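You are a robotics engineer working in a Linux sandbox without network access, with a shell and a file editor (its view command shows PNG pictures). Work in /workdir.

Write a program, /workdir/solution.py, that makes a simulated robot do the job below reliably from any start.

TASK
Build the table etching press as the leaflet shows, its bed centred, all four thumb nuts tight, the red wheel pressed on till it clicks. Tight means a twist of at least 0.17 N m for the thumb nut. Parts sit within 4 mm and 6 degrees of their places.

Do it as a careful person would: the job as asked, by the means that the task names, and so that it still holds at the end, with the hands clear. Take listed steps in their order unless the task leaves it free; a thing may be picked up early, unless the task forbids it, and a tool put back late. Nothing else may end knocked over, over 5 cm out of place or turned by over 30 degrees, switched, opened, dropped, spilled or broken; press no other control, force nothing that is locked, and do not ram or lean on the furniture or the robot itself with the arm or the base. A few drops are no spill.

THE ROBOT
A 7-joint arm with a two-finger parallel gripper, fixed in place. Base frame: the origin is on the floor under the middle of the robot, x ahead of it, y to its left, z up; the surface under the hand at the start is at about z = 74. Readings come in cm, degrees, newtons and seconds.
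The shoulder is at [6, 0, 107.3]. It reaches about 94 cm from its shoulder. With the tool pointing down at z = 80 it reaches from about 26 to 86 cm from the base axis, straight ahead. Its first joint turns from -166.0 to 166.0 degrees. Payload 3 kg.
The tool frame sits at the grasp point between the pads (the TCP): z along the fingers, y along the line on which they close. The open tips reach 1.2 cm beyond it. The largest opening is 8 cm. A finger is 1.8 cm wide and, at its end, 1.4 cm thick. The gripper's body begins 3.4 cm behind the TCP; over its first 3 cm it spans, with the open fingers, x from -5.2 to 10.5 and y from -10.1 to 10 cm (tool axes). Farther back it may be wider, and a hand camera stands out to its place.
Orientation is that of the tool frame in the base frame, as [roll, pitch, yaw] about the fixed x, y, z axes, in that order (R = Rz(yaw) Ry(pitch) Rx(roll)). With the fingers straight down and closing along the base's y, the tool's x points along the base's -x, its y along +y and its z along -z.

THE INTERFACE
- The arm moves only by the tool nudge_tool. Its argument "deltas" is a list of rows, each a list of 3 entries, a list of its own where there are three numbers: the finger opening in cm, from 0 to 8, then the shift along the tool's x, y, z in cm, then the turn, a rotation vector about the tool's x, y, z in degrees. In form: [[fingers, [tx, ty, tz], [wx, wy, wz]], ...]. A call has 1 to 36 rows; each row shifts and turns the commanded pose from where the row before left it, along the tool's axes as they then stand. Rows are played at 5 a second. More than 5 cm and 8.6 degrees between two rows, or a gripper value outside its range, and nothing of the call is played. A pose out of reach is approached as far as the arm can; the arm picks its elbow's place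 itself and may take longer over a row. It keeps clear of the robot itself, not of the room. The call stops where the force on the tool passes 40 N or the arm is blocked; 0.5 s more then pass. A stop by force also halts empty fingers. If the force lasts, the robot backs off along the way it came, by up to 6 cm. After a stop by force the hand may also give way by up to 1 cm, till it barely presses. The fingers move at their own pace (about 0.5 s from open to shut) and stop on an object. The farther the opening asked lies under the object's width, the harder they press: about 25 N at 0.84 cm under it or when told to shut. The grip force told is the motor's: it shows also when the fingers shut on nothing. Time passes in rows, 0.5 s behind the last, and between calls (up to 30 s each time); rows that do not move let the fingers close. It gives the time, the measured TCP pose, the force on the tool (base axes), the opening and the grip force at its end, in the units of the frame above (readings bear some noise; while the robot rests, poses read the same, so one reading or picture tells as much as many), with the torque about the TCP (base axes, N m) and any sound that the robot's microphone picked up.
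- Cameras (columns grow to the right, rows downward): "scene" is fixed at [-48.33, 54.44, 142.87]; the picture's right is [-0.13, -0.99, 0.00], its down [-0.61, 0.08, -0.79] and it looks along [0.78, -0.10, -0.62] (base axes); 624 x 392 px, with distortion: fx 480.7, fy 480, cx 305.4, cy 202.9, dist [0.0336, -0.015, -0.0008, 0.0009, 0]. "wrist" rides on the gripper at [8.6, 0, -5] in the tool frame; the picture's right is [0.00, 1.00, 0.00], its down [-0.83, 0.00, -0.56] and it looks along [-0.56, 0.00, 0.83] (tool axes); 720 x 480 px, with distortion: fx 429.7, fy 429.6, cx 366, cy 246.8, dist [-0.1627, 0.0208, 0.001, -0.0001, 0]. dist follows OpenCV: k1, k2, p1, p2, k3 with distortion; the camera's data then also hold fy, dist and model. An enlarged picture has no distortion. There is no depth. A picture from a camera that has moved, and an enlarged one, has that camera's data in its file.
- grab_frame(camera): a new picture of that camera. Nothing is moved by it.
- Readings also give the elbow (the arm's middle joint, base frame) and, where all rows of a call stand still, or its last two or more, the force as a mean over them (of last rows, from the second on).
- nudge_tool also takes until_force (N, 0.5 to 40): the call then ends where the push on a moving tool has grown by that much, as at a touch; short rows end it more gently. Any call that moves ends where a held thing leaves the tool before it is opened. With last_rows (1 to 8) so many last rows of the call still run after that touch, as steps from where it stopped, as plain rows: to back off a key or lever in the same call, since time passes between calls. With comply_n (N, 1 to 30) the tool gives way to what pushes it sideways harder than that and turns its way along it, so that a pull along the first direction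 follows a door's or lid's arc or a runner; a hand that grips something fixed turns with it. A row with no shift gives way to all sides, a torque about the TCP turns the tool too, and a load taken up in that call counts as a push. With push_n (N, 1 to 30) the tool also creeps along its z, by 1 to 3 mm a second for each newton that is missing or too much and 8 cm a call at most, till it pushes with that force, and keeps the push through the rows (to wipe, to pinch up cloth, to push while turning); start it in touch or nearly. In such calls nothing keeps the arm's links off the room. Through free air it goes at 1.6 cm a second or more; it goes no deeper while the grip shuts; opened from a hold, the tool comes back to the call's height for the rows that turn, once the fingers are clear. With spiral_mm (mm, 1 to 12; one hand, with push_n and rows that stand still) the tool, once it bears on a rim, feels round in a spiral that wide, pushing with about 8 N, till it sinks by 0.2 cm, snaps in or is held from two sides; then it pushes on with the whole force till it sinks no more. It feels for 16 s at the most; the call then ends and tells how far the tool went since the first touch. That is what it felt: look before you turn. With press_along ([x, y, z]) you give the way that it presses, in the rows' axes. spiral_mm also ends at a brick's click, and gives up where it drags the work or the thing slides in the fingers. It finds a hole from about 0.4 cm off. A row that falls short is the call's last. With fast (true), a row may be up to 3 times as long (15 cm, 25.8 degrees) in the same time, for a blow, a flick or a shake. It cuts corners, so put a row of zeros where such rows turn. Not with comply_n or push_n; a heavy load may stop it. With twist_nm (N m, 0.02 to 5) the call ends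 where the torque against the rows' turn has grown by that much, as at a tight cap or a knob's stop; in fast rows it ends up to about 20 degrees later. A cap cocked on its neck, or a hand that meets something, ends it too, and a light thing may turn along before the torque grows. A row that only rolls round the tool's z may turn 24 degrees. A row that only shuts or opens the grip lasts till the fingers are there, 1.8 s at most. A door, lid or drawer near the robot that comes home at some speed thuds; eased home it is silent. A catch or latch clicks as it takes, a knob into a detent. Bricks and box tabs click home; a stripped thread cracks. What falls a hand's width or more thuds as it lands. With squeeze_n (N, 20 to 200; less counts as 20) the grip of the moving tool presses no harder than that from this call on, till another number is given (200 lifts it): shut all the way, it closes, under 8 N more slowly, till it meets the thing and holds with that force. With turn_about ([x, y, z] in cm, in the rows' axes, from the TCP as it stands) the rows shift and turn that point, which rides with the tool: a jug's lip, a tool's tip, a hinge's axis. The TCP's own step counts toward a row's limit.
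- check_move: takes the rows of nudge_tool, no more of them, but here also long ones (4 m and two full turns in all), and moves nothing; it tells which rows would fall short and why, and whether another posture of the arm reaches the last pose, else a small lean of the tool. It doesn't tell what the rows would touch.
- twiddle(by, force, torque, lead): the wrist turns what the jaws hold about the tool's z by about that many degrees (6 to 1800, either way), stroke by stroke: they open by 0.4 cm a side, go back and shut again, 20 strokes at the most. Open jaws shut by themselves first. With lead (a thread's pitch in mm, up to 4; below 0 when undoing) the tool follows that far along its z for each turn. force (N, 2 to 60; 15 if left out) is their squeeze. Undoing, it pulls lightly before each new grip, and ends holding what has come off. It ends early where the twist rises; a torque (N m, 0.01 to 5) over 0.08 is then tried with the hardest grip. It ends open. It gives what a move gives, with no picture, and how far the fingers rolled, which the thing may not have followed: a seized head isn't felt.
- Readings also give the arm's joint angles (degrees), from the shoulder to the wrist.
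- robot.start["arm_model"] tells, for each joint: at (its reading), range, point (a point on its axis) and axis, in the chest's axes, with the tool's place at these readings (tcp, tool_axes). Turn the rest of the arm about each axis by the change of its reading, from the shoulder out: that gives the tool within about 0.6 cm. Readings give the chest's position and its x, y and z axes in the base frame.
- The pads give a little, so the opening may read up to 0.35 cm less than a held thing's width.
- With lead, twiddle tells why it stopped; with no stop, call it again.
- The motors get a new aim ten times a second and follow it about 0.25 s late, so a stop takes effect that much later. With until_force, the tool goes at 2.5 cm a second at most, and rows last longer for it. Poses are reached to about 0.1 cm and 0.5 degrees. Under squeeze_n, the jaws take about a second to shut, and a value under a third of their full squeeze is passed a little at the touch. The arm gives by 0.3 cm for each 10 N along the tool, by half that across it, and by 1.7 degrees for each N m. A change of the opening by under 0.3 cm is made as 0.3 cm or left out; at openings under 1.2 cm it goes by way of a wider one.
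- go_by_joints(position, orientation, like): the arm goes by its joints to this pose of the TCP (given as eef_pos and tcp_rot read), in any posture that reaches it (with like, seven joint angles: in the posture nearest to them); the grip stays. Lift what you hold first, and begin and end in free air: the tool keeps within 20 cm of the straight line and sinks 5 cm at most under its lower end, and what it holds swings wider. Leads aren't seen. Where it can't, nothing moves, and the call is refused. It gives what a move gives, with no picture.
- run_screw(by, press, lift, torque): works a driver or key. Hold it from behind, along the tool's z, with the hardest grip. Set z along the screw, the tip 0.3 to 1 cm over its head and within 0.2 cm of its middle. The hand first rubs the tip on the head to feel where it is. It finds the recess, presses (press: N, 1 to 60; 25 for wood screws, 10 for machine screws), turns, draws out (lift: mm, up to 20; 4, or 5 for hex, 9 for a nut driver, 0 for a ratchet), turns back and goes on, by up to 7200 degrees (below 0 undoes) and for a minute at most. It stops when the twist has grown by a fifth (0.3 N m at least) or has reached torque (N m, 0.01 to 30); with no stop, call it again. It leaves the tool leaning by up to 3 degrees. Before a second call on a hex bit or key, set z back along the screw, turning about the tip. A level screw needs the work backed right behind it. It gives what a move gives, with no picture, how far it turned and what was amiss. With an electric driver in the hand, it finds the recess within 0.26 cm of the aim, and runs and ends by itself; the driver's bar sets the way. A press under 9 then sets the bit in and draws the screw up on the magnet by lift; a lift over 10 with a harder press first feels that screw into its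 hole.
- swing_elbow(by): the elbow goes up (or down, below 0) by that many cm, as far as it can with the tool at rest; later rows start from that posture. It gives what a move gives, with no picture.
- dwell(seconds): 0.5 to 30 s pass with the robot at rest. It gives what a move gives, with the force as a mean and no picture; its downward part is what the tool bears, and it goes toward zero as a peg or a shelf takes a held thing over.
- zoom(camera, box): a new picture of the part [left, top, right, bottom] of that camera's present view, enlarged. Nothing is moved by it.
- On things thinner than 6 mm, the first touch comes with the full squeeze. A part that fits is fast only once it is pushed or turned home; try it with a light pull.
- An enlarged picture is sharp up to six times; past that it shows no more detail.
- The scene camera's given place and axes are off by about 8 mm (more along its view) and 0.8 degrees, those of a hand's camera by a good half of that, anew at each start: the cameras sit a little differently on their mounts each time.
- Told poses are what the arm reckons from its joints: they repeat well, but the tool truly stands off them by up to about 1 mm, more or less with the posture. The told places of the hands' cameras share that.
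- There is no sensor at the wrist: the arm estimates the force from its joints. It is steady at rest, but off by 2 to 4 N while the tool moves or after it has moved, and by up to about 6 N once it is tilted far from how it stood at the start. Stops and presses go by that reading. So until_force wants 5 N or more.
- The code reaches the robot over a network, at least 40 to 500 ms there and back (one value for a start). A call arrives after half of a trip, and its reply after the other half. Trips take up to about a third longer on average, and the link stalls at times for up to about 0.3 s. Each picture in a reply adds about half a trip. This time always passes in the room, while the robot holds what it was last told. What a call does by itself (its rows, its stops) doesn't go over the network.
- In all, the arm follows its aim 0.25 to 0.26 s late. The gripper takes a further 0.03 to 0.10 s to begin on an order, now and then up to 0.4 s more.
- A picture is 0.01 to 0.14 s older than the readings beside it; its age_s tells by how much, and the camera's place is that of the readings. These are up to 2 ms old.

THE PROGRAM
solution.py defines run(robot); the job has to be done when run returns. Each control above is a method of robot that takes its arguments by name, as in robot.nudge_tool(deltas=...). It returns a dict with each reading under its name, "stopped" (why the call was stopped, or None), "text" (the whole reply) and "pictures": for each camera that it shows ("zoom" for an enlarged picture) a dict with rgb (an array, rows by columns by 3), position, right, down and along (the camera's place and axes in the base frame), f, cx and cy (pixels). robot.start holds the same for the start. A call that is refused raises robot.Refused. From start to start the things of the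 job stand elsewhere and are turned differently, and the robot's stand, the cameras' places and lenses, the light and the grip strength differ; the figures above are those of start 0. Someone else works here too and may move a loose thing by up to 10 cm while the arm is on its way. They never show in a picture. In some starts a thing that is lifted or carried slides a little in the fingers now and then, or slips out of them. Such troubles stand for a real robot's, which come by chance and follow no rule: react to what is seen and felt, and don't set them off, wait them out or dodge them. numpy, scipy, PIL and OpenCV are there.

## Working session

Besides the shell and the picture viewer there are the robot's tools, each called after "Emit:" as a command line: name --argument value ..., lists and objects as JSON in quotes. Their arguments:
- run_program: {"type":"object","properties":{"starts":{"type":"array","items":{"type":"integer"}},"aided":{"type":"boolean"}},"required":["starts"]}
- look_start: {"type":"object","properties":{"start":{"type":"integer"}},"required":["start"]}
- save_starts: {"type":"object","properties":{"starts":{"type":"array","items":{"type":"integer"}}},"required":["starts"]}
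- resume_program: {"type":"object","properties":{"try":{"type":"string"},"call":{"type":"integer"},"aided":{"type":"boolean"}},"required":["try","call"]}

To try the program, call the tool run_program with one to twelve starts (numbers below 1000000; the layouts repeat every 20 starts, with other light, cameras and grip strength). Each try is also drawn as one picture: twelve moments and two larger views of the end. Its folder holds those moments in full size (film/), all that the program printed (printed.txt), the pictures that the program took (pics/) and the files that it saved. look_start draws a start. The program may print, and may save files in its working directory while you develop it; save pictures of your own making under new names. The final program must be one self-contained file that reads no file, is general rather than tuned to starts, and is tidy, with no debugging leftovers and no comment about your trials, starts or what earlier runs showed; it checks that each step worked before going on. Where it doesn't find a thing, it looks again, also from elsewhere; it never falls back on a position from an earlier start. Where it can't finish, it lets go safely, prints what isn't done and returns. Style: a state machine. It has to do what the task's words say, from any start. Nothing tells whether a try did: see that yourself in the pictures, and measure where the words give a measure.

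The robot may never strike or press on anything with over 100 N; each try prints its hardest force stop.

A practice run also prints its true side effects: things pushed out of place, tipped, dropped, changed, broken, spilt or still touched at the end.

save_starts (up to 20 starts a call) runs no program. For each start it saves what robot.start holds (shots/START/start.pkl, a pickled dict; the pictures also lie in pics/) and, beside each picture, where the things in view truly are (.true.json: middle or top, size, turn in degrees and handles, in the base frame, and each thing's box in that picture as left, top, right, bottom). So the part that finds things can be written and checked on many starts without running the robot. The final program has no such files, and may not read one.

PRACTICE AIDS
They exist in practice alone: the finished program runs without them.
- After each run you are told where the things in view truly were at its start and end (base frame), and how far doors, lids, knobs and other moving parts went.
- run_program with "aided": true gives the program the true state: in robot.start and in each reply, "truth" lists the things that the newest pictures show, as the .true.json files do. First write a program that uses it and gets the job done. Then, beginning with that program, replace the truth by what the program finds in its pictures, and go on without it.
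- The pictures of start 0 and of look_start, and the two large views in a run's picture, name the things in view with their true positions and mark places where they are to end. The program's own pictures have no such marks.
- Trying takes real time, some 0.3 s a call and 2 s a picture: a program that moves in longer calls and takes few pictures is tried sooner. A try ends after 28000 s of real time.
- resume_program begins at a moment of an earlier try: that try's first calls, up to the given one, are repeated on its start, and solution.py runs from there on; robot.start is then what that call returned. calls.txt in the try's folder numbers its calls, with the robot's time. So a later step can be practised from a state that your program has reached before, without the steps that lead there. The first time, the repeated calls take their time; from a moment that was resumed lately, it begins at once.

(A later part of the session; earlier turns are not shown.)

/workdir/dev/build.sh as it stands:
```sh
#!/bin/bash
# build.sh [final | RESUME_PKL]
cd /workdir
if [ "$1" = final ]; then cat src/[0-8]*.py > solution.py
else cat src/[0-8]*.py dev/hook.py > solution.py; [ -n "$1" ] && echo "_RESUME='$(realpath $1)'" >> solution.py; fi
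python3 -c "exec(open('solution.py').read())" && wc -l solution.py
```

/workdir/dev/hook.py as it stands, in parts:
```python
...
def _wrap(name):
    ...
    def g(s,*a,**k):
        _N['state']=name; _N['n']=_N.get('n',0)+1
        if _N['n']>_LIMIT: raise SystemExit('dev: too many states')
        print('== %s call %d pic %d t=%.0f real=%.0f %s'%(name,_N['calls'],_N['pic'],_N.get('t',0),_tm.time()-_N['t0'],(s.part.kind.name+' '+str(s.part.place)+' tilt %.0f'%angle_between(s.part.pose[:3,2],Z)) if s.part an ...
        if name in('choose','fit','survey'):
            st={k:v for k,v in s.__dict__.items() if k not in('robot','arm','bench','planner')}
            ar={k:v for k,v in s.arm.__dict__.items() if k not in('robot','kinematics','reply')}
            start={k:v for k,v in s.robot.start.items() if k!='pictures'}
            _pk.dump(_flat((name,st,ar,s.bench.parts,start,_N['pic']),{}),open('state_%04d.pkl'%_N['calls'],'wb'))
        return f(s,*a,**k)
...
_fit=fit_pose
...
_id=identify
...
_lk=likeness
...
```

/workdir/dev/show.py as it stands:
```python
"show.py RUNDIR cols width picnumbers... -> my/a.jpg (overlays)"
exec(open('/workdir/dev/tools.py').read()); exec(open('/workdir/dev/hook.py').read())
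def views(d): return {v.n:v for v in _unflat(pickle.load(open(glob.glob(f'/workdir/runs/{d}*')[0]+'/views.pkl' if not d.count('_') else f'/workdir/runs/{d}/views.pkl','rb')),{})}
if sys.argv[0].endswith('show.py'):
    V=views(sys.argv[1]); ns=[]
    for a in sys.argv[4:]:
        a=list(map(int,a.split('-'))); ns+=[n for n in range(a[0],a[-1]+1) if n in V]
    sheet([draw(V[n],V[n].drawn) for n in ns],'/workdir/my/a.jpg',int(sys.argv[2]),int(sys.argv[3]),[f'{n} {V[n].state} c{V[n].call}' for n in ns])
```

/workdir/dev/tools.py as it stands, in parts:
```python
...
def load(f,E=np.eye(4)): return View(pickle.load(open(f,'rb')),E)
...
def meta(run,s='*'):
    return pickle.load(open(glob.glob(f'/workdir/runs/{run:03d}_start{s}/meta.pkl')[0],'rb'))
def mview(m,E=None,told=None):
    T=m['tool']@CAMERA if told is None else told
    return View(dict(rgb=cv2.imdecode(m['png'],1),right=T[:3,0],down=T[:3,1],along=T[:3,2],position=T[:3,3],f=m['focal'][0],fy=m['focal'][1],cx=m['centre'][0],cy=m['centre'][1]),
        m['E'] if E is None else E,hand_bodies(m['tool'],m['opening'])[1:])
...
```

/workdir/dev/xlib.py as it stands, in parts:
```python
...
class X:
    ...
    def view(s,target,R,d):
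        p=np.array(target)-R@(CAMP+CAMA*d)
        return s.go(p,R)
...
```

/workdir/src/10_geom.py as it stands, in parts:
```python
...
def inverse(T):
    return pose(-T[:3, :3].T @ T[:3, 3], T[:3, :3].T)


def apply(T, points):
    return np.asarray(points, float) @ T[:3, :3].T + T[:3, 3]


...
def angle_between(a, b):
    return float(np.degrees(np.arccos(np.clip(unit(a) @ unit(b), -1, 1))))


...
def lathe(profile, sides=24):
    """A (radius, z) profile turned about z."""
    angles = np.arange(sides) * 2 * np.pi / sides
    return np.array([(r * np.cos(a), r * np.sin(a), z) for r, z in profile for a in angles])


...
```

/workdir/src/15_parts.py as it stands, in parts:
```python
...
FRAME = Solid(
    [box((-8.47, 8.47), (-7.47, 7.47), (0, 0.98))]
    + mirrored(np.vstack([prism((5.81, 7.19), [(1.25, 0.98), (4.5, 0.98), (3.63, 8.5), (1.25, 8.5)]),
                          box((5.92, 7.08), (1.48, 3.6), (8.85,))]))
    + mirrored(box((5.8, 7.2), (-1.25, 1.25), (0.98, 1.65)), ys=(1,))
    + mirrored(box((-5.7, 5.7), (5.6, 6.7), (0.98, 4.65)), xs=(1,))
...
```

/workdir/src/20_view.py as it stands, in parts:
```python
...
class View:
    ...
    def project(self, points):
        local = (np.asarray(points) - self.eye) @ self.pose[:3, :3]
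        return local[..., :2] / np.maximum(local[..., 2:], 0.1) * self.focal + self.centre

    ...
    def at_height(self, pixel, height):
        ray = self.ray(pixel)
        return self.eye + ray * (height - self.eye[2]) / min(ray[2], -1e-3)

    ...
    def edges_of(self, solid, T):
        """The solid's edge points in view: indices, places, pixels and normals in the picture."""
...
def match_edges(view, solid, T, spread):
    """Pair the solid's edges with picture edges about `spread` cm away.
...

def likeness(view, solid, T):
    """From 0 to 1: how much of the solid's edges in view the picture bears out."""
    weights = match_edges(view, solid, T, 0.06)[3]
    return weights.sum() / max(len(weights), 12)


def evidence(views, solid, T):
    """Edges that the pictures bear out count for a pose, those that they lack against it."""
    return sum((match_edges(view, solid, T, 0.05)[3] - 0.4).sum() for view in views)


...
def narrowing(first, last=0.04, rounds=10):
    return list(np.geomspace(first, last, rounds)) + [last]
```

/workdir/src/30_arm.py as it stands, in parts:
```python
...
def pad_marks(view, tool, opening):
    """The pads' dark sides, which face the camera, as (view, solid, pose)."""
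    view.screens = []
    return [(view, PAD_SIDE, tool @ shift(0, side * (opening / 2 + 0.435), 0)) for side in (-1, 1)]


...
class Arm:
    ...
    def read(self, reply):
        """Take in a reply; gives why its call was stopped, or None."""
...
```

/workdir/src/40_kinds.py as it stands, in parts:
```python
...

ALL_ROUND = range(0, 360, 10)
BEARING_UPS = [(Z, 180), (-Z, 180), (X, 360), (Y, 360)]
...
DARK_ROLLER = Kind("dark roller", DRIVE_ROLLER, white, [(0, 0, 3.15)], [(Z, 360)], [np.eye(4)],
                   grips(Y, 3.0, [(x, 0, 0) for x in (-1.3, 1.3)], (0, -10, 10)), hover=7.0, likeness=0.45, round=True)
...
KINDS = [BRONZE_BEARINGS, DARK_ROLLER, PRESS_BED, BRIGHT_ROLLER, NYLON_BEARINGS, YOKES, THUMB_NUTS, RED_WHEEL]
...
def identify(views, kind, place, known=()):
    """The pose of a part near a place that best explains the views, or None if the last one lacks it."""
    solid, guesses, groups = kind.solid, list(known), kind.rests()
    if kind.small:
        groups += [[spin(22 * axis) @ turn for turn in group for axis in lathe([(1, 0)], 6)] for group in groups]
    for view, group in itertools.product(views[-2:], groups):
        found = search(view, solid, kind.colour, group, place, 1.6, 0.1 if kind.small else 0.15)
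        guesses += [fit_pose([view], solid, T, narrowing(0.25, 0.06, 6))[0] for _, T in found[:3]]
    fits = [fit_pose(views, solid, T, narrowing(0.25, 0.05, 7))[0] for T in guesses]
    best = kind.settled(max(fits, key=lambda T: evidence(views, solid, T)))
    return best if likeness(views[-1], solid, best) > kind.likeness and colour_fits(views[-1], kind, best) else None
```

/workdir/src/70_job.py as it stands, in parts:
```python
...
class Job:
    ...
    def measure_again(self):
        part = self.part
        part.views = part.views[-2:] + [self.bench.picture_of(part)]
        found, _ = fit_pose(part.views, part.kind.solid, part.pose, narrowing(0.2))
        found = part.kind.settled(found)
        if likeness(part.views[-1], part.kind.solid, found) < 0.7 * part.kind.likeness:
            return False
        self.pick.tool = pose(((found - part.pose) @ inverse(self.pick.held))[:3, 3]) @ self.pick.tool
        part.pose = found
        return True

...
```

View /workdir/my/a.jpg

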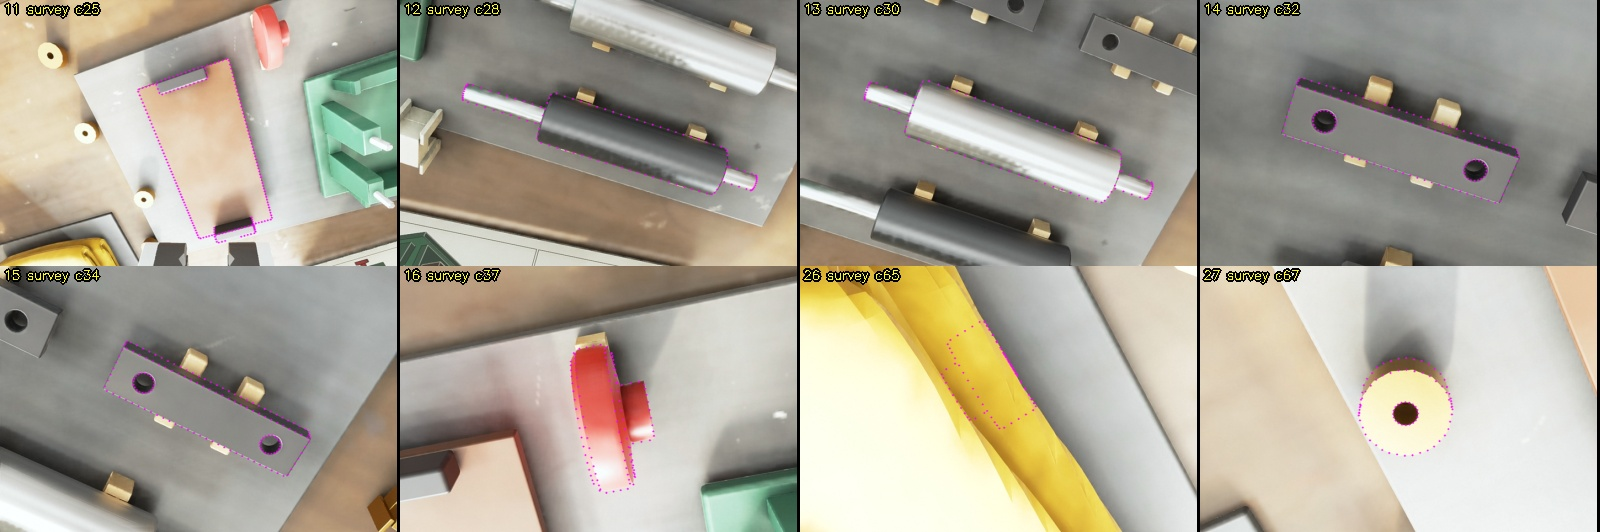

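```bash
cd /workdir && python3 - <<'EOF'
p='src/20_view.py'; s=open(p).read()
i=s.index('def likeness'); j=s.index('def evidence')
s=s[:i]+'''def likeness(view, solid, T):
    """From 0 to 1: how well the picture bears out the solid's edges, in their worst direction."""
    normals, weights = view.edges_of(solid, T)[3], match_edges(view, solid, T, 0.06)[3]
    facing = (normals @ lathe([(1, 0)])[:, :2].T) ** 4
    return float((weights @ facing / (facing.sum(0) + 0.3)).min())


'''+s[j:]
open(p,'w').write(s)
EOF
python3 - <<'EOF'
exec(open('/workdir/dev/show.py').read())
V=views('009_start2')
print(' | '.join('%d %s %.2f'%(n,_GI[id(s)][:6],_lk(v,s,T)) for n,v in V.items() for s,T in v.drawn))
FE=pickle.load(open('dev/FE.pkl','rb'))
for k in KINDS: k.likeness=0
R={}
for s in (9,12,14,3):
    run,F,E=FE[s]
    for m in meta(run,s):
        k=[k for k in KINDS if k.name.split()[0] in m['name']]
        if not k: continue
        k=k[0]; v=mview(dict(m,tool=inverse(F)@m['tool']),E)
        tp=apply(inverse(F),m['target'])-(1.1*X if k is DARK_ROLLER else 0)
        T=_id([v],k,v.at_height(v.project(tp),1.2))
        R.setdefault(k.name,[]).append('None' if T is None else '%.2f%s'%(_lk(v,k.solid,T),'' if k.round or abs(angle_between(T[:3,2],Z)-m['truth']['tilt'])<7 else '!'))
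for k in R: print(k,*R[k])
EOF
```

```text
2 FRAME 0.11 | 3 FRAME 0.10 | 4 FRAME 0.10 | 5 FRAME 0.06 | 11 BED 0.55 | 12 DRIVE_ 0.69 | 13 TOP_RO 0.66 | 14 YOKE 0.87 | 15 YOKE 0.86 | 16 WHEEL 0.51 | 17 NYLON 0.75 | 18 NYLON 0.16 | 19 NYLON 0.02 | 20 NYLON 0.78 | 21 BRONZE 0.81 | 22 BRONZE 0.78 | 23 NUT 0.75 | 24 NUT 0.75 | 25 NUT 0.00 | 26 NUT 0.01 | 27 NUT 0.58 | 28 BRONZE 0.70 | 29 BRONZE 0.80 | 30 BRONZE 0.80 | 31 BRONZE 0.83 | 32 BRONZE 0.82 | 33 FRAME 0.51 | 34 BRONZE 0.85 | 35 BRONZE 0.79 | 36 BRONZE 0.77 | 37 BRONZE 0.66 | 38 BRONZE 0.79 | 39 BRONZE 0.38 | 40 BRONZE 0.01
nylon bearing 0.76 0.66 0.78 0.76 0.79! 0.78 0.73 0.69!
bronze bearing 0.83 0.78 0.77 0.77 0.79 0.82 0.86 0.85
yoke 0.76 0.74 0.82 0.74 0.85 0.82 0.71 0.71
bright roller 0.55 0.63 0.52 0.57
dark roller 0.55 0.52 0.63 0.57
wheel 0.59 0.69 0.70 0.69
thumb nut 0.81 0.86 0.85 0.86 0.79 0.82 0.81! 0.85 0.82 0.83 0.83 0.86 0.89 0.86 0.82 0.84
bed 0.60 0.53 0.50 0.65
```

```bash
cd /workdir && python3 - <<'EOF'
import re
p='src/40_kinds.py'; s=open(p).read()
s=re.sub(r', likeness=[0-9.]+','',s); s=re.sub(r'    likeness: float.*\n','',s); s=s.replace('kind.likeness','ALIKE')
s=s.replace('ALL_ROUND = ','ALIKE = 0.35\nALL_ROUND = ')
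open(p,'w').write(s)
p='src/70_job.py'; s=open(p).read()
s=s.replace('part.kind.likeness','ALIKE')
open(p,'w').write(s)
EOF
dev/build.sh runs/009_start2/state_0097.pkl
```

```text
1362 solution.py
```

Emit:
resume_program --try "009_start2" --call 97

```text
start 2: the program ran to its end; ended at 160 s after 0 calls; force stops 0; side effects: none; picture: runs/010_start2/film.png
truly, at the start (base frame, cm): bronze lower bearing middle [14.6, 61.1, 75.0], turned -127.0 degrees; nylon upper bearing middle [16.8, 47.5, 75.2], turned 65.0 degrees; black yoke middle [24.0, 58.7, 76.2], turned 45.0 degrees; bronze lower bearing middle [17.1, 65.7, 75.0], turned -54.0 degrees; nylon upper bearing middle [48.5, 58.4, 75.8], turned 134.0 degrees; black yoke middle [31.1, 51.6, 76.2], turned 45.0 degrees; dark drive roller middle [37.5, 63.6, 76.5], turned -135.0 degrees; bright top roller middle [32.2, 59.8, 76.5], turned -134.0 degrees; press bed middle [59.4, 27.6, 77.1], turned -45.0 degrees; thumb nut middle [57.1, 7.7, 74.7], turned -100.0 degrees; thumb nut middle [68.1, 22.4, 75.6], turned 101.0 degrees; thumb nut middle [63.5, 13.2, 74.7], turned -90.0 degrees; thumb nut middle [75.8, 26.1, 74.9], turned -129.0 degrees; red hand wheel middle [45.5, 26.8, 77.5], turned 45.0 degrees; table press frame middle [46.3, 43.5, 80.4], turned -45.0 degrees; table press board middle [44.9, 42.1, 75.0], turned -45.0 degrees
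truly, at the end (base frame, cm): bronze lower bearing middle [41.6, 48.1, 77.7], turned 134.0 degrees; nylon upper bearing middle [16.8, 47.5, 75.2], turned 65.0 degrees; black yoke middle [24.0, 58.7, 76.2], turned 45.0 degrees; bronze lower bearing middle [17.1, 65.7, 75.0], turned -54.0 degrees; nylon upper bearing middle [48.5, 58.4, 75.8], turned 134.0 degrees; black yoke middle [31.1, 51.6, 76.2], turned 45.0 degrees; dark drive roller middle [37.5, 63.6, 76.5], turned -135.0 degrees; bright top roller middle [32.2, 59.7, 76.5], turned -134.0 degrees; press bed middle [59.4, 27.6, 77.1], turned -45.0 degrees; thumb nut middle [57.1, 7.7, 74.7], turned -100.0 degrees; thumb nut middle [68.1, 22.4, 75.6], turned 101.0 degrees; thumb nut middle [63.5, 13.2, 74.7], turned -90.0 degrees; thumb nut middle [75.8, 26.1, 74.9], turned -129.0 degrees; red hand wheel middle [45.5, 26.8, 77.5], turned 45.0 degrees; table press frame middle [46.3, 43.5, 80.4], turned -45.0 degrees; table press board middle [44.9, 42.1, 75.0], turned -45.0 degrees
== choose call 97 pic 36 t=0 real=137 
Traceback (most recent call last):
  File "solution.py", line 1358, in run
    try: _run(robot)
         ~~~~^^^^^^^
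  File "solution.py", line 1252, in run
    state = state()
  File "solution.py", line 1316, in g
    _pk.dump(_flat((name,st,ar,s.bench.parts,start,_N['pic']),{}),open('state_%04d.pkl'%_N['calls'],'wb'))
    ~~~~~~~~^^^^^^^^^^^^^^^^^^^^^^^^^^^^^^^^^^^^^^^^^^^^^^^^^^^^^^^^^^^^^^^^^^^^^^^^^^^^^^^^^^^^^^^^^^^^^^
_pickle.PicklingError: Can't pickle <class '<run_path>.Job'>: import of module '<run_path>' failed

END calls 97 pics 36 t None real 137
```

```bash
cd /workdir && sed -i "s/not in('robot','arm','bench','planner')/not in('robot','arm','bench','planner','find_press')/" dev/hook.py && dev/build.sh runs/009_start2/state_0097.pkl
```

```text
1362 solution.py
```

Emit:
resume_program --try "009_start2" --call 97

```text
start 2: the program ran to its end; ended at 1151 s after 439 calls; force stops 1, the hardest at 48 N; side effects: none; picture: runs/011_start2/film.png
truly, at the start (base frame, cm): bronze lower bearing middle [14.6, 61.1, 75.0], turned -127.0 degrees; nylon upper bearing middle [16.8, 47.5, 75.2], turned 65.0 degrees; black yoke middle [24.0, 58.7, 76.2], turned 45.0 degrees; bronze lower bearing middle [17.1, 65.7, 75.0], turned -54.0 degrees; nylon upper bearing middle [48.5, 58.4, 75.8], turned 134.0 degrees; black yoke middle [31.1, 51.6, 76.2], turned 45.0 degrees; dark drive roller middle [37.5, 63.6, 76.5], turned -135.0 degrees; bright top roller middle [32.2, 59.8, 76.5], turned -134.0 degrees; press bed middle [59.4, 27.6, 77.1], turned -45.0 degrees; thumb nut middle [57.1, 7.7, 74.7], turned -100.0 degrees; thumb nut middle [68.1, 22.4, 75.6], turned 101.0 degrees; thumb nut middle [63.5, 13.2, 74.7], turned -90.0 degrees; thumb nut middle [75.8, 26.1, 74.9], turned -129.0 degrees; red hand wheel middle [45.5, 26.8, 77.5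], turned 45.0 degrees; table press frame middle [46.3, 43.5, 80.4], turned -45.0 degrees; table press board middle [44.9, 42.1, 75.0], turned -45.0 degrees
truly, at the end (base frame, cm): bronze lower bearing middle [38.0, 50.2, 77.7], turned 143.0 degrees; nylon upper bearing middle [48.6, 42.3, 82.5], turned -37.0 degrees; black yoke middle [48.5, 42.2, 84.3], turned -37.0 degrees; nylon upper bearing middle [38.0, 50.2, 82.5], turned 143.0 degrees; black yoke middle [37.9, 50.1, 84.3], turned 143.0 degrees; dark drive roller middle [44.1, 45.6, 78.2], turned 53.0 degrees; bright top roller middle [43.1, 46.3, 82.0], turned -127.0 degrees; press bed middle [43.2, 46.2, 81.0], turned 143.0 degrees; thumb nut middle [39.6, 52.2, 85.4], turned -103.0 degrees; thumb nut middle [43.4, 49.8, 81.2], turned -132.0 degrees; thumb nut middle [36.5, 43.8, 81.2], turned 104.0 degrees; red hand wheel middle [45.3, 26.8, 77.5], turned 45.0 degrees; table etching press leaflet middle [60.0, 69.5, 87.3], turned -40.0 degrees; table press frame middle [43.3, 46.2, 80.4], turned -37.0 degrees; table press board middle [44.7, 42.1, 75.0], turned -45.0 degrees; folded yellow t-shirt middle [90.9, 20.8, 75.6], turned -46.0 degrees
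held pic 172 0.92 like 0.64 at [-0.13 -0.    1.31] moved [-0.08  0.08  0.14] [2.1 1.8 0.5] open 2.24 grip 42.1
== fit call 497 pic 172 t=1075 real=1422 thumb nut [33.14  8.62  3.83] tilt 12
   held pic 173 0.88 like 0.64 at [-0.12 -0.    1.3 ] moved [ 0.01  0.   -0.  ] [0.1 0.  0. ] open 2.24 grip 42.4
frame at hover [ 0.   -0.01 -0.03] 0.06
inserted None left -0.25 short 0.0 [ 1.3 -0.1  2. ]
   held pic 175 0.92 like 0.64 at [-0.14 -0.    1.31] moved [-0.02 -0.    0.01] [ 0.  -0.3  0.3] open 2.24 grip 41.7
   [call 507 twiddle] stop: the grip shut on nothing 
time_s: 1109.2
eef_pos: [39.64, 46.2, 86.19]
tcp_rot: [179.5, 1.5, -78.1]
ft_force: [1.9, -1.5, 3.0]
mean force: [1.88, -1.46, 3.06]
ft_torque: [0.16, 0.08, 0.07]
opening: 0.0
grip_force: 0.0
joint angles: [41.8, 22.3, 11.8, 123.3, -5.3, 34.3, -44.9]
elbow: [19.4, 14.2, 133.5]
chest position: [-0.0, 0.0, 107.3]
chest axes: [[1.0, 0.0, 0.0], [0.0, 1.0, 0.0], [0.0, 0.0, 1.0]]
stops so far: 1, the hardest at 48 N
fingers rolled: 120.0
strokes: 2
stopped: the grip shut on nothing
== check call 510 pic 176 t=1113 real=1481 thumb nut [-6.5 -2.6 10.4] tilt 0
check thumb nut [-6.56 -2.57 10.83] [1.5 7.7 7.4] 0.14
== choose call 514 pic 178 t=1119 real=1488 
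== locate call 514 pic 178 t=1119 real=1488 thumb nut [-0.06 -0.52 10.58] tilt 126
   identify pic 179 thumb nut [-0.06 -0.52 10.58] NONE 0.15
The thumb nut is not where it was; looking for it.
== survey call 516 pic 179 t=1122 real=1493 
   identify pic 181 thumb nut [-8.06 -6.52  1.2 ] NONE 0.27
   identify pic 182 thumb nut [-14.46   4.28   1.2 ] NONE 0.24
   identify pic 183 thumb nut [-12.26  15.48   1.2 ] NONE 0.01
   identify pic 184 thumb nut [-15.06  -5.12   1.2 ] NONE 0.29
   identify pic 185 thumb nut [-17.46  -5.12   1.2 ] NONE 0.25
   identify pic 186 thumb nut [ 5.77 20.98  1.1 ] tilt 140 [0.42]
== choose call 532 pic 186 t=1146 real=1523 
== locate call 532 pic 186 t=1146 real=1523 thumb nut [ 5.77 20.98  1.1 ] tilt 140
   identify pic 187 thumb nut [ 5.77 20.98  1.1 ] NONE 0.28
The thumb nut is not where it was; looking for it.
Traceback (most recent call last):
  File "solution.py", line 1358, in run
    try: _run(robot)
         ~~~~^^^^^^^
  File "solution.py", line 1252, in run
    state = state()
  File "solution.py", line 1310, in g
    if _N['n']>_LIMIT: raise SystemExit('dev: too many states')
                       ^^^^^^^^^^^^^^^^^^^^^^^^^^^^^^^^^^^^^^^^
SystemExit: dev: too many states

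END calls 536 pics 187 t 1150.7 real 1529
```

```bash
cd /workdir; grep -v -E '^(eef_pos|tcp_rot|mean force|joint ang|elbow|chest|stops so|== choose|ft_force|grip_force|   measure_again|== locate)' runs/011_start2/printed.txt | sed 's/; the commanded pose.*got//; s/the force on the tool changed by as much as was asked/FORCE/' | head -135 | cut -c1-170
```

```text
   identify pic 37 bronze bearing [-36.34  -4.99   0.08] tilt 1 [0.77 0.75]
== take call 101 pic 37 t=168 real=10 bronze bearing [-36.34  -4.99   0.08] tilt 1
   held pic 40 0.72 like 0.57 at [1.06 0.02 1.09] moved [-0.18 -0.    0.21] [-0.1  1.1  0.7] open 2.01 grip 42.3
== fit call 111 pic 40 t=188 real=28 bronze bearing [-36.31  -4.83   3.84] tilt 0
   held pic 41 0.77 like 0.57 at [1.06 0.01 1.16] moved [-0.01 -0.01  0.07] [ 0.2 -2.2 -0.2] open 2.01 grip 41.7
frame at hover [ 0.07 -0.05  0.06] 0.54
inserted None left 4.08 short 3.9 [-0.1  9.   4.4]
   held pic 43 0.82 like 0.57 at [1.09 0.   1.15] moved [ 0.04 -0.01 -0.01] [ 1.   0.4 -0.1] open 2.01 grip 42.2
== check call 122 pic 43 t=205 real=59 bronze bearing [6.5  0.   2.65] tilt 0
check bronze bearing [ 6.61 -0.07  2.84] [ 0.1  0.4 -0.2] 0.66
   identify pic 46 dark roller [-21.57   8.01   1.46] tilt 1 [0.48 0.39]
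== take call 130 pic 46 t=219 real=73 dark roller [-21.57   8.01   1.46] tilt 1
   held pic 49 0.62 like 0.68 at [-1.42  0.04  0.18] moved [-0.07  0.03 -0.12] [ 0.1 -3.4 -0.7] open 2.92 grip 42.0
== fit call 139 pic 49 t=232 real=91 dark roller [-21.66   7.93   5.54] tilt 3
   held pic 50 0.79 like 0.68 at [-1.43 -0.01  0.32] moved [-0.   -0.05  0.15] [-0.1  3.   0.6] open 2.92 grip 41.7
frame at hover [-0.03 -0.01 -0.08] 0.47
   [call 146 nudge_tool] stop: stopped in row 29: FORCE 
inserted stopped in row 29: FORCE left 1.23 short 0.0 [ 0.7  1.  -1.7]
   held pic 52 0.75 like 0.68 at [-1.19  0.    0.45] moved [0.23 0.01 0.13] [-0.1  7.1  0. ] open 2.96 grip 42.0
== check call 149 pic 52 t=250 real=119 dark roller [0.   0.   3.15] tilt 0
check dark roller [0.22 0.11 3.69] [ 5.5 -4.8  0.5] 0.44
   identify pic 55 bed [20.55 -1.86  1.82] NONE 0.33
The bed is not where it was; looking for it.
== survey call 156 pic 55 t=260 real=129 
   identify pic 57 bed [20.55 -1.91  1.77] tilt 2 [0.55]
   identify pic 58 bed [20.47 -1.98  2.03] tilt 1 [0.37 0.48]
== take call 162 pic 58 t=271 real=140 bed [20.47 -1.98  2.03] tilt 1
   held pic 61 0.64 like 0.39 at [-0.2   9.46  0.98] moved [-0.22  0.12  0.13] [-0.7  0.3 -0.7] open 1.19 grip 41.7
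== fit call 171 pic 61 t=288 real=160 bed [20.66 -1.97  5.89] tilt 1
   held pic 62 0.76 like 0.39 at [-0.32  9.42  1.16] moved [-0.12 -0.04  0.18] [ 1.3 -0.8  0.9] open 1.19 grip 42.4
frame at hover [-0.02 -0.01 -0.08] 0.52
inserted None left 0.3 short 0.0 [-1.   2.5  9.2]
   held pic 64 0.77 like 0.39 at [-0.4   9.4   0.99] moved [-0.08 -0.02 -0.18] [-1.   5.1  0.6] open 1.19 grip 42.2
== check call 182 pic 64 t=310 real=194 bed [0.   0.   5.95] tilt 0
check bed [0.21 0.23 5.73] [-1.6  1.3 -0.3] 0.44
   identify pic 67 bright roller [-21.61   1.64   1.18] NONE 0.35
The bright roller is not where it was; looking for it.
== survey call 189 pic 67 t=321 real=204 
   identify pic 69 bright roller [-21.6    1.62   1.15] tilt 1 [0.62]
   identify pic 70 bright roller [-21.52   1.45   1.51] tilt 1 [0.27 0.4 ]
== take call 195 pic 70 t=334 real=214 bright roller [-21.52   1.45   1.51] tilt 1
   held pic 73 0.49 like 0.50 at [-0.04  0.    0.29] moved [-0.   -0.05 -0.07] [ 0.  -2.5 -0.5] open 2.92 grip 42.2
== fit call 204 pic 73 t=347 real=230 bright roller [-21.6    1.52   5.44] tilt 2
   held pic 74 0.56 like 0.50 at [-0.04 -0.01  0.27] moved [ 0.   -0.01 -0.02] [-0.  -0.   0.2] open 2.92 grip 42.3
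frame at hover [-0.01 -0.01 -0.03] 0.36
   [call 211 nudge_tool] stop: stopped in row 13: FORCE 
inserted stopped in row 13: FORCE left 1.06 short 0.0 [-0.3  2.4 -3.6]
   held pic 76 0.49 like 0.50 at [-0.05  0.    0.31] moved [-0.01  0.01  0.04] [-0.1  6.1  0. ] open 2.96 grip 41.8
== check call 214 pic 76 t=363 real=253 bright roller [0.   0.   6.95] tilt 0
check bright roller [ 0.22 -0.04  7.22] [-1.9 -0.6  3.3] 0.33
   identify pic 79 nylon bearing [-23.74 -18.05   0.3 ] tilt 0 [0.74 0.52]
== take call 223 pic 79 t=376 real=266 nylon bearing [-23.74 -18.05   0.3 ] tilt 0
   held pic 82 0.55 like 0.55 at [1.23 0.   1.41] moved [-0.06 -0.02  0.09] [0.3 1.1 0.1] open 1.97 grip 41.8
== fit call 232 pic 82 t=391 real=279 nylon bearing [-23.83 -18.08   4.2 ] tilt 0
   [call 234 go_by_joints] stop: the held thing left the tool; the commanded pose is now the measured one ['heard: thud']
a move was stopped: the held thing left the tool; the commanded pose is now the measured one
== recover call 234 pic 82 t=395 real=284 nylon bearing [-23.83 -18.08   4.2 ] tilt 0
The nylon bearing is not where it was; looking for it.
== survey call 235 pic 82 t=397 real=286 
   identify pic 84 nylon bearing [-30.92   7.69   1.2 ] NONE 0.24
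   identify pic 85 nylon bearing [-15.23  -8.83   1.04] tilt 0 [0.66]
   identify pic 86 nylon bearing [-9.04 12.05  0.84] tilt 20 [0.64 0.7 ]
== take call 245 pic 86 t=415 real=308 nylon bearing [-9.04 12.05  0.84] tilt 20
   held pic 89 0.71 like 0.67 at [ 1.34 -0.02  1.17] moved [-0.08  0.02  0.1 ] [ 0.1  0.7 -0.4] open 1.97 grip 42.0
== fit call 255 pic 89 t=434 real=325 nylon bearing [-9.06 12.1   4.62] tilt 21
   held pic 90 0.72 like 0.67 at [ 1.3  -0.    1.34] moved [-0.04  0.02  0.17] [-0.  -4.8  0.5] open 1.97 grip 42.4
frame at hover [-0.12  0.03  0.  ] 0.51
inserted None left 0.98 short 0.8999999999999999 [-0.6  2.9  6.4]
   held pic 92 0.68 like 0.67 at [1.32 0.   1.33] moved [ 0.02  0.   -0.01] [-0.1  0.  -0.4] open 1.97 grip 41.6
== check call 265 pic 92 t=449 real=348 nylon bearing [-6.5   0.    7.45] tilt 0
check nylon bearing [-6.64  0.02  8.51] [ 0.9 -3.4  0.7] 0.63
   identify pic 95 nylon bearing [-15.21  -8.89   1.2 ] tilt 0 [0.64 0.73]
== take call 272 pic 95 t=459 real=362 nylon bearing [-15.21  -8.89   1.2 ] tilt 0
   held pic 98 0.65 like 0.49 at [1.24 0.02 1.7 ] moved [-0.06 -0.02  0.13] [-0.   0.2  1.3] open 1.97 grip 41.9
== fit call 281 pic 98 t=478 real=383 nylon bearing [-15.31  -8.92   4.99] tilt 0
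   held pic 99 0.72 like 0.49 at [1.22 0.02 1.7 ] moved [-0.01 -0.    0.  ] [0.1 0.7 0. ] open 1.97 grip 41.7
frame at hover [ 0.09 -0.   -0.  ] 0.47
inserted None left 0.97 short 0.6 [ 0.1  0.4 10.8]
   held pic 101 0.65 like 0.49 at [1.23 0.01 1.56] moved [ 0.01 -0.   -0.14] [ 0.4  0.1 -0.3] open 1.97 grip 42.6
== check call 291 pic 101 t=494 real=405 nylon bearing [6.5  0.   7.45] tilt 0
check nylon bearing [ 6.54 -0.09  7.38] [-3.5  1.3 -0.8] 0.41
   identify pic 104 yoke [-16.57  -4.83   0.85] NONE 0.35
The yoke is not where it was; looking for it.
== survey call 298 pic 104 t=503 real=413 
   identify pic 106 yoke [-16.68  -4.98   0.86] tilt 2 [0.86]
   identify pic 107 yoke [-16.61  -5.14   1.27] tilt 2 [0.7  0.74]
== take call 304 pic 107 t=515 real=424 yoke [-16.61  -5.14   1.27] tilt 2
   held pic 110 0.81 like 0.69 at [-0.21  0.    1.22] moved [-0.21  0.    0.19] [ 1.4 -0.8 -0.6] open 1.70 grip 41.0
== fit call 313 pic 110 t=533 real=440 yoke [-16.41  -5.14   5.01] tilt 0
   held pic 111 0.83 like 0.69 at [-0.26 -0.    1.25] moved [-0.05 -0.01  0.02] [-0.3 -0.1  0.1] open 1.70 grip 42.3
frame at hover [-0.1   0.02 -0.04] 0.57
inserted None left -0.09 short 0.0 [1.8 6.7 4.8]
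   held pic 113 0.72 like 0.69 at [-0.2  -0.    1.19] moved [ 0.06 -0.   -0.06] [0.2 0.1 0.1] open 1.70 grip 42.0
== check call 323 pic 113 t=548 real=464 yoke [-6.5   0.    9.25] tilt 0
check yoke [-6.6  -0.05  9.37] [-0.1  1.9 -0.2] 0.71
   identify pic 116 yoke [-26.51  -5.01   1.3 ] tilt 3 [0.64 0.68]
== take call 329 pic 116 t=561 real=475 yoke [-26.51  -5.01   1.3 ] tilt 3
   held pic 119 0.79 like 0.64 at [-0.29  0.01  1.3 ] moved [-0.29 -0.05  0.25] [-0.7 -2.   0.3] open 1.70 grip 41.6
== fit call 338 pic 119 t=574 real=488 yoke [-26.79  -4.97   4.99] tilt 1
   held pic 120 0.87 like 0.64 at [-0.25  0.    1.25] moved [ 0.04 -0.01 -0.05] [ 0.7  0.3 -0. ] open 1.70 grip 41.7
frame at hover [0.01 0.   0.03] 0.55
inserted None left -0.12 short 0.0 [0.9 5.9 1.1]
   held pic 122 0.8 like 0.64 at [-0.26  0.    1.26] moved [-0.01  0.    0.02] [-0.5  0.4 -0.1] open 1.70 grip 41.9
== check call 349 pic 122 t=590 real=511 yoke [6.5  0.   9.25] tilt 0
check yoke [ 6.55 -0.05  9.39] [ 0.3 -0.8  0.1] 0.65
   identify pic 125 thumb nut [ 32.89 -17.73  -0.2 ] tilt 1 [0.64 0.72]
== take call 357 pic 125 t=603 real=523 thumb nut [ 32.89 -17.73  -0.2 ] tilt 1
   held pic 128 0.74 like 0.70 at [-0.09  0.01  1.03] moved [-0.08 -0.05  0.07] [ 0.3 -0.2  0.3] open 2.24 grip 42.0
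== fit call 367 pic 128 t=619 real=539 thumb nut [ 32.88 -17.63   3.65] tilt 0
   held pic 129 0.83 like 0.70 at [-0.08  0.01  1.02] moved [ 0.01  0.   -0.01] [0.1 0.1 0.4] open 2.24 grip 41.8
frame at hover [-0.07  0.04 -0.11] 0.53
   [call 375 nudge_tool] stop: stopped in row 9: FORCE 
inserted stopped in row 9: FORCE left 0.74 short 0.0 [0.4 1.4 2.6]
   held pic 131 0.85 like 0.70 at [-0.09  0.01  1.03] moved [-0.01 -0.    0.01] [-0.1 -0.3  1.1] open 2.24 grip 41.9
time_s: 693.4
ft_torque: [-0.08, 0.06, 0.0]
opening: 3.57
fingers rolled: 1020.0
strokes: 7
time_s: 764.4
ft_torque: [0.04, 0.18, -0.07]
opening: 3.57
fingers rolled: 1080.0
strokes: 7
time_s: 826.8
ft_torque: [0.06, 0.2, -0.06]
opening: 3.6
fingers rolled: 362.0
strokes: 8
   [call 383 twiddle] stop: the arm has no room for the strokes 
time_s: 855.0
ft_torque: [0.0, -0.01, -0.16]
opening: 2.31
fingers rolled: 2.0
strokes: 5
```

```bash
cd /workdir
sed -n '/held pic 131/,/pic 150/p' runs/011_start2/printed.txt | grep -v -E '^(mean force|elbow|chest|stops so|== choose|   measure_again|== locate)' | cut -c1-150 | head -100
```

```text
   held pic 131 0.85 like 0.70 at [-0.09  0.01  1.03] moved [-0.01 -0.    0.01] [-0.1 -0.3  1.1] open 2.24 grip 41.9
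time_s: 693.4
eef_pos: [43.44, 50.02, 86.83]
tcp_rot: [-179.8, 0.3, 98.6]
ft_force: [0.8, 0.7, 2.6]
ft_torque: [-0.08, 0.06, 0.0]
opening: 3.57
grip_force: 0.1
joint angles: [83.9, 33.5, -32.7, 109.4, 25.0, 44.7, 118.7]
fingers rolled: 1020.0
strokes: 7
time_s: 764.4
eef_pos: [43.46, 49.99, 86.5]
tcp_rot: [-179.1, -0.4, 98.0]
ft_force: [2.0, -0.6, 3.8]
ft_torque: [0.04, 0.18, -0.07]
opening: 3.57
grip_force: 0.1
joint angles: [82.3, 33.4, -31.3, 109.4, 25.5, 44.5, 118.5]
fingers rolled: 1080.0
strokes: 7
time_s: 826.8
eef_pos: [43.41, 49.91, 86.61]
tcp_rot: [-179.0, 0.0, 73.1]
ft_force: [2.4, -0.9, 3.3]
ft_torque: [0.06, 0.2, -0.06]
opening: 3.6
grip_force: 0.0
joint angles: [115.4, 75.4, -80.8, 104.8, 78.5, 78.5, 119.9]
fingers rolled: 362.0
strokes: 8
   [call 383 twiddle] stop: the arm has no room for the strokes 
time_s: 855.0
eef_pos: [43.4, 49.89, 86.61]
tcp_rot: [-179.2, -0.1, 72.7]
ft_force: [1.0, -0.8, 3.1]
ft_torque: [0.0, -0.01, -0.16]
opening: 2.31
grip_force: 20.2
joint angles: [115.7, 76.5, -81.5, 105.0, 79.5, 79.2, 120.0]
fingers rolled: 2.0
strokes: 5
stopped: the arm has no room for the strokes
== check call 386 pic 135 t=858 real=1139 thumb nut [-6.5  2.6 10.4] tilt 0
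   [call 388 go_by_joints] stop: the force on the tool passed its limit at 48 N (the readings are from after the stop); the commanded pose is now the 
a move was stopped: the force on the tool passed its limit at 48 N (the readings are from after the stop); the commanded pose is now the measured one
== recover call 388 pic 135 t=861 real=1142 thumb nut [-6.5  2.6 10.4] tilt 0
The thumb nut is not where it was; looking for it.
== survey call 389 pic 135 t=862 real=1145 
   identify pic 137 thumb nut [-12.3   3.2   1.2] NONE 0.10
   identify pic 138 thumb nut [-25.1  -5.2   1.2] NONE 0.26
   identify pic 139 thumb nut [-15.3  -5.2   1.2] NONE 0.28
   identify pic 140 thumb nut [-8.9  0.4  1.2] NONE 0.27
   identify pic 141 thumb nut [-0.06 -0.52 10.58] tilt 126 [0.36]
   identify pic 142 thumb nut [33.59 -9.28 -0.21] tilt 0 [0.73 0.77]
== take call 406 pic 142 t=888 real=1182 thumb nut [33.59 -9.28 -0.21] tilt 0
   held pic 145 0.85 like 0.69 at [-0.14  0.01  1.06] moved [-0.07  0.04  0.09] [0.4 0.5 0.7] open 2.38 grip 41.9
== fit call 416 pic 145 t=907 real=1200 thumb nut [33.72 -9.22  3.71] tilt 0
   held pic 146 0.85 like 0.69 at [-0.11  0.01  1.05] moved [ 0.03  0.   -0.01] [-0.2  0.1 -0.1] open 2.35 grip 41.7
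frame at hover [-0.11 -0.02 -0.02] 0.1
inserted None left -0.28 short 0.0 [-0.4  2.1  2.5]
   held pic 148 0.83 like 0.69 at [-0.12  0.    1.05] moved [-0.01 -0.01  0.  ] [ 0.1 -0.2 -0.6] open 2.35 grip 42.2
   [call 426 twiddle] stop: the grip shut on nothing 
time_s: 941.3
eef_pos: [43.35, 49.94, 85.82]
tcp_rot: [-179.7, -0.3, -75.8]
ft_force: [1.9, 0.2, 2.4]
ft_torque: [-0.1, 0.12, 0.15]
opening: 0.0
grip_force: 14.7
joint angles: [37.8, 30.5, 16.2, 110.7, -13.2, 40.5, -42.3]
fingers rolled: 110.0
strokes: 2
stopped: the grip shut on nothing
== check call 429 pic 149 t=945 real=1246 thumb nut [-6.5  2.6 10.4] tilt 0
check thumb nut [-6.54  2.72  9.96] [  1.5 -10.4   9.1] 0.11
   identify pic 152 thumb nut [30.27  0.41  0.89] tilt 1 [0.49 0.69]
== take call 437 pic 152 t=957 real=1260 thumb nut [30.27  0.41  0.89] tilt 1
   held pic 155 0.78 like 0.70 at [-0.05  0.    1.07] moved [-0.09 -0.01  0.07] [ 0.4 -0.4 -1.3] open 2.24 grip 42.2
== fit call 446 pic 155 t=973 real=1284 thumb nut [30.19  0.43  4.62] tilt 0
   held pic 156 0.85 like 0.70 at [-0.05  0.01  1.07] moved [-0.  0.  0.] [-0.1  0.  -1.9] open 2.24 grip 42.1
frame at hover [ 0.01  0.09 -0.  ] 0.04
inserted None left -0.31 short 0.0 [1.8 1.5 2.1]
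   held pic 158 0.78 like 0.70 at [-0.06  0.01  1.08] moved [-0.01 -0.    0.01] [-0.1 -0.2 -1.1] open 2.24 grip 41.6
   [call 455 twiddle] stop: the grip shut on nothing ['heard: thud']
time_s: 1005.5
eef_pos: [52.66, 40.74, 85.95]
tcp_rot: [179.3, -0.7, -85.4]
ft_force: [2.8, 1.2, 3.0]
ft_torque: [-0.16, 0.26, 0.19]
opening: 0.0
grip_force: 0.0
joint angles: [27.6, 29.9, 14.2, 110.9, -10.9, 41.5, -46.3]
heard: thud
fingers rolled: 120.0
strokes: 2
stopped: the grip shut on nothing
== check call 458 pic 159 t=1009 real=1344 thumb nut [ 6.5  2.6 10.4] tilt 0
check thumb nut [ 6.48  2.47 10.24] [ 7.6 -3.8  2.3] 0.14
   identify pic 162 thumb nut [39.51  9.26  1.3 ] NONE 0.00
```

```bash
cd /workdir && python3 dev/show.py 011_start2 5 390 48-54 60-66 75-78 92 93 110 113 115 128 131-134
```

```text
(no output)
```

View /workdir/my/a.jpg

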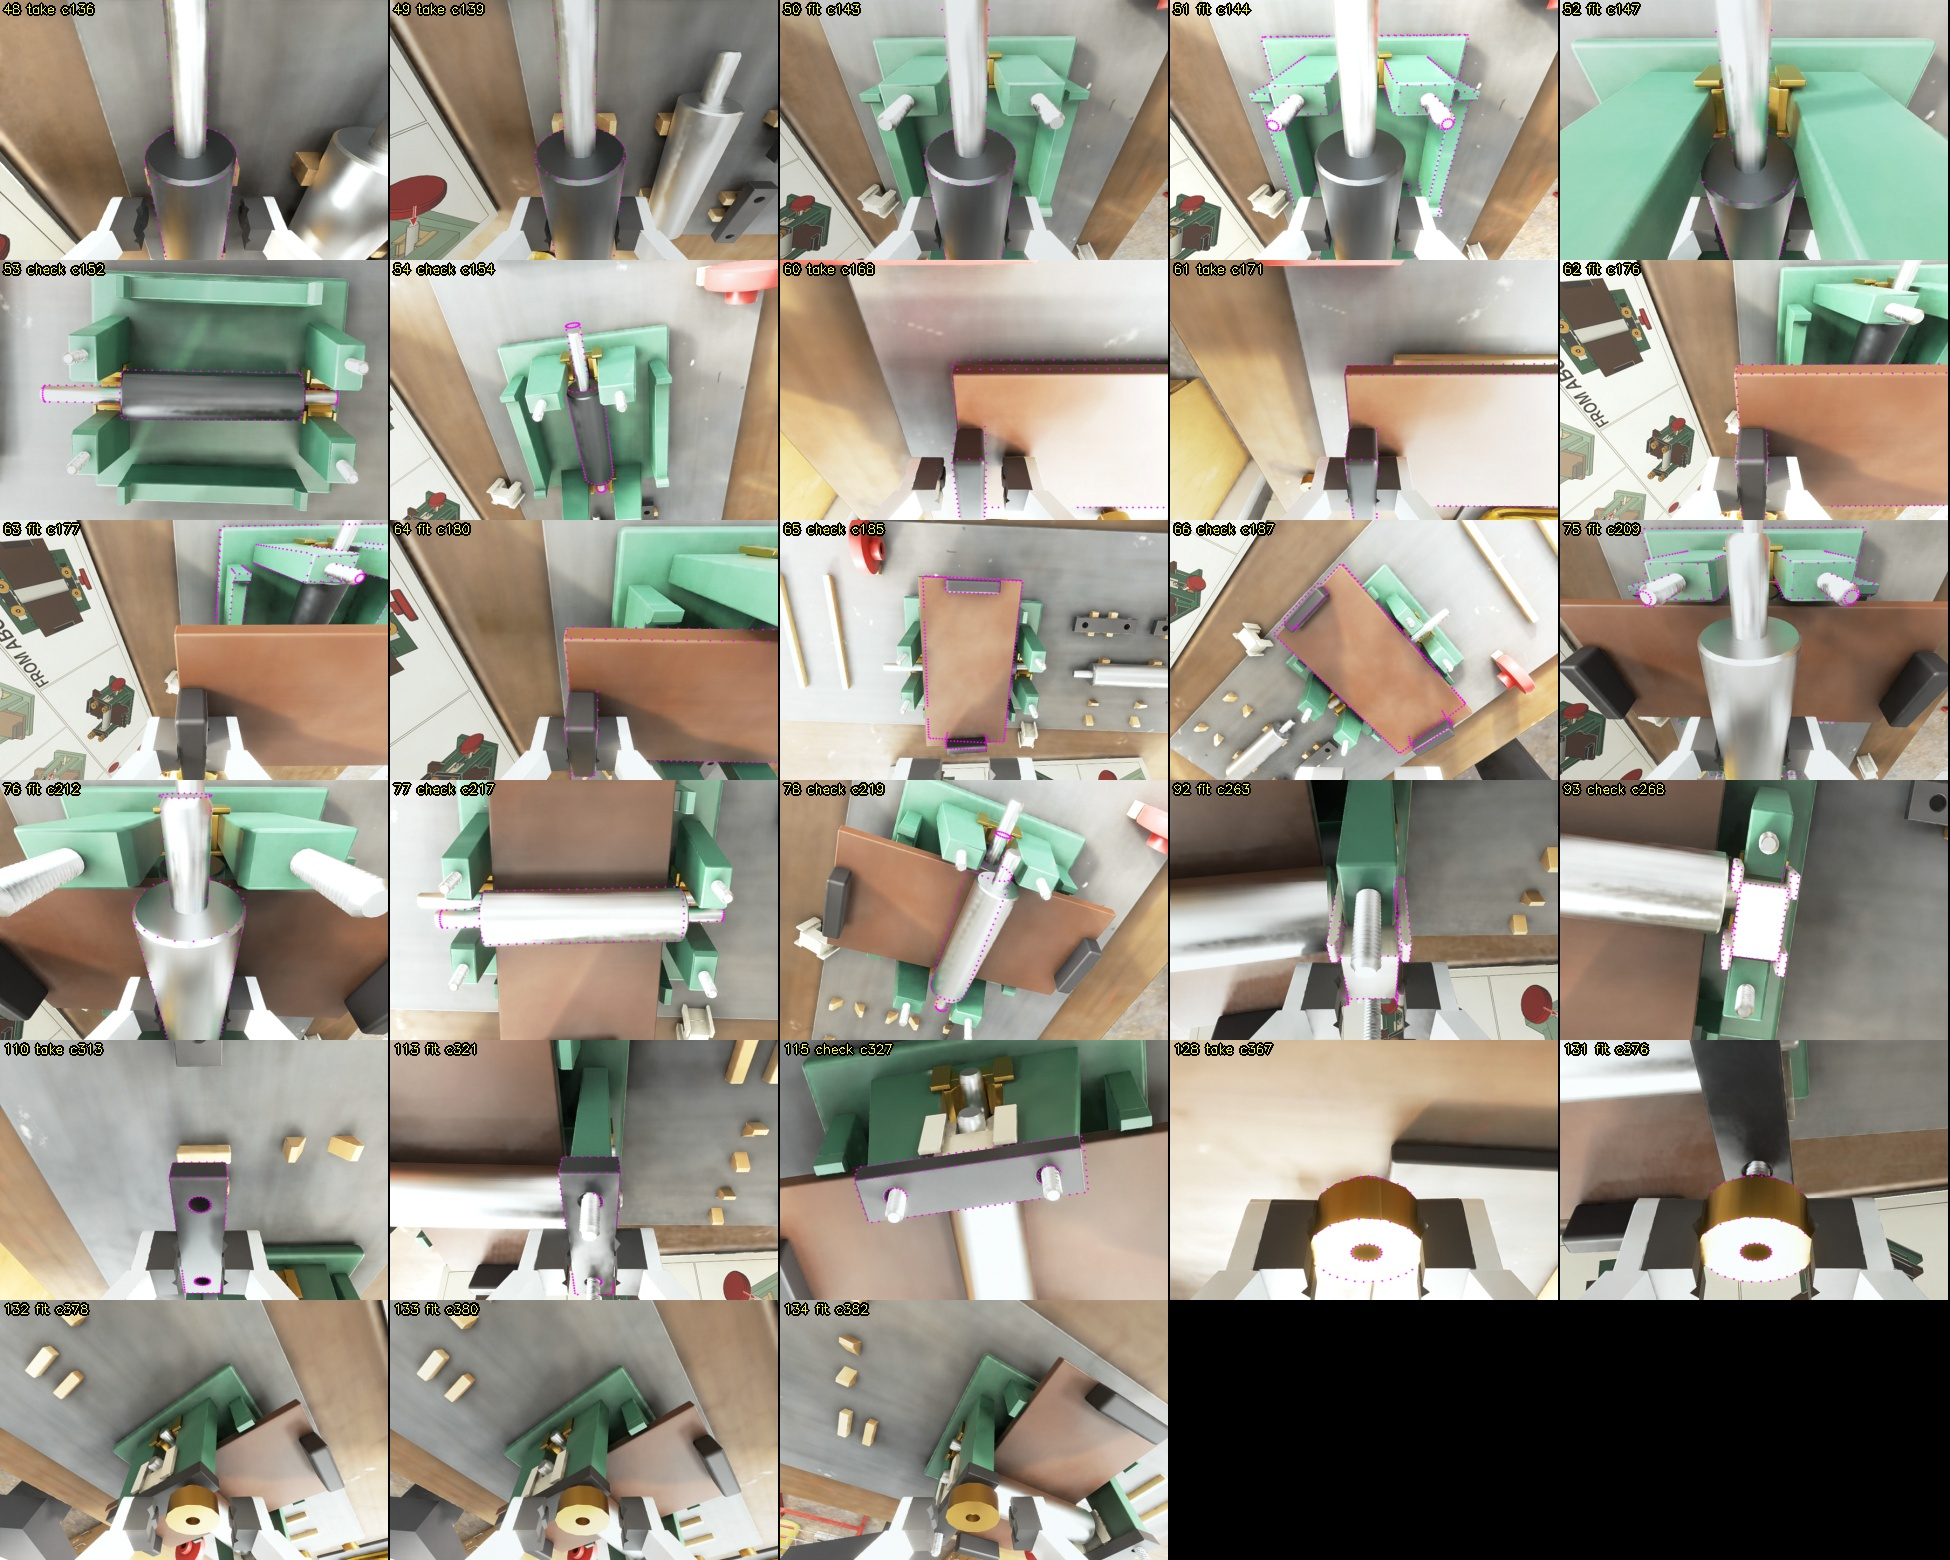

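```bash
cd /workdir && cat > dev/t5.py <<'EOF'
exec(open('/workdir/dev/show.py').read())
np.set_printoptions(precision=3)
FE=pickle.load(open('dev/FE.pkl','rb'))
R={}
for s,(run,F,E) in FE.items():
    for m in meta(run,s):
        if m['name'][:3]=='pad':
            v=mview(m,E); o=[]
            for _,so,T in pad_marks(v,m['tool'],m['opening']):
                T2,_=_fit([v],so,T,narrowing(.08,.02),((.001,1,1),.01),m['tool'][:3,:3]); o.append((inverse(T)@T2)[1:3,3])
            R.setdefault(m['name'],[]).append([(o[1][0]-o[0][0])/2,(o[1][0]+o[0][0])/2,(o[1][1]+o[0][1])/2,m['opening']])
for k in R: print(k,'halfspread, y, z',np.mean(R[k],0),np.std(R[k],0))
EOF
python3 dev/t5.py; python3 dev/show.py 011_start2 2 900 49 110 40 76
```

```text
pad8 halfspread, y, z [-0.044  0.013  0.008  7.998] [0.014 0.008 0.003 0.004]
pad4 halfspread, y, z [-0.007  0.013  0.002  4.002] [0.017 0.011 0.002 0.007]
pad1.5 halfspread, y, z [-0.011  0.003 -0.003  1.501] [0.021 0.019 0.002 0.01 ]
```

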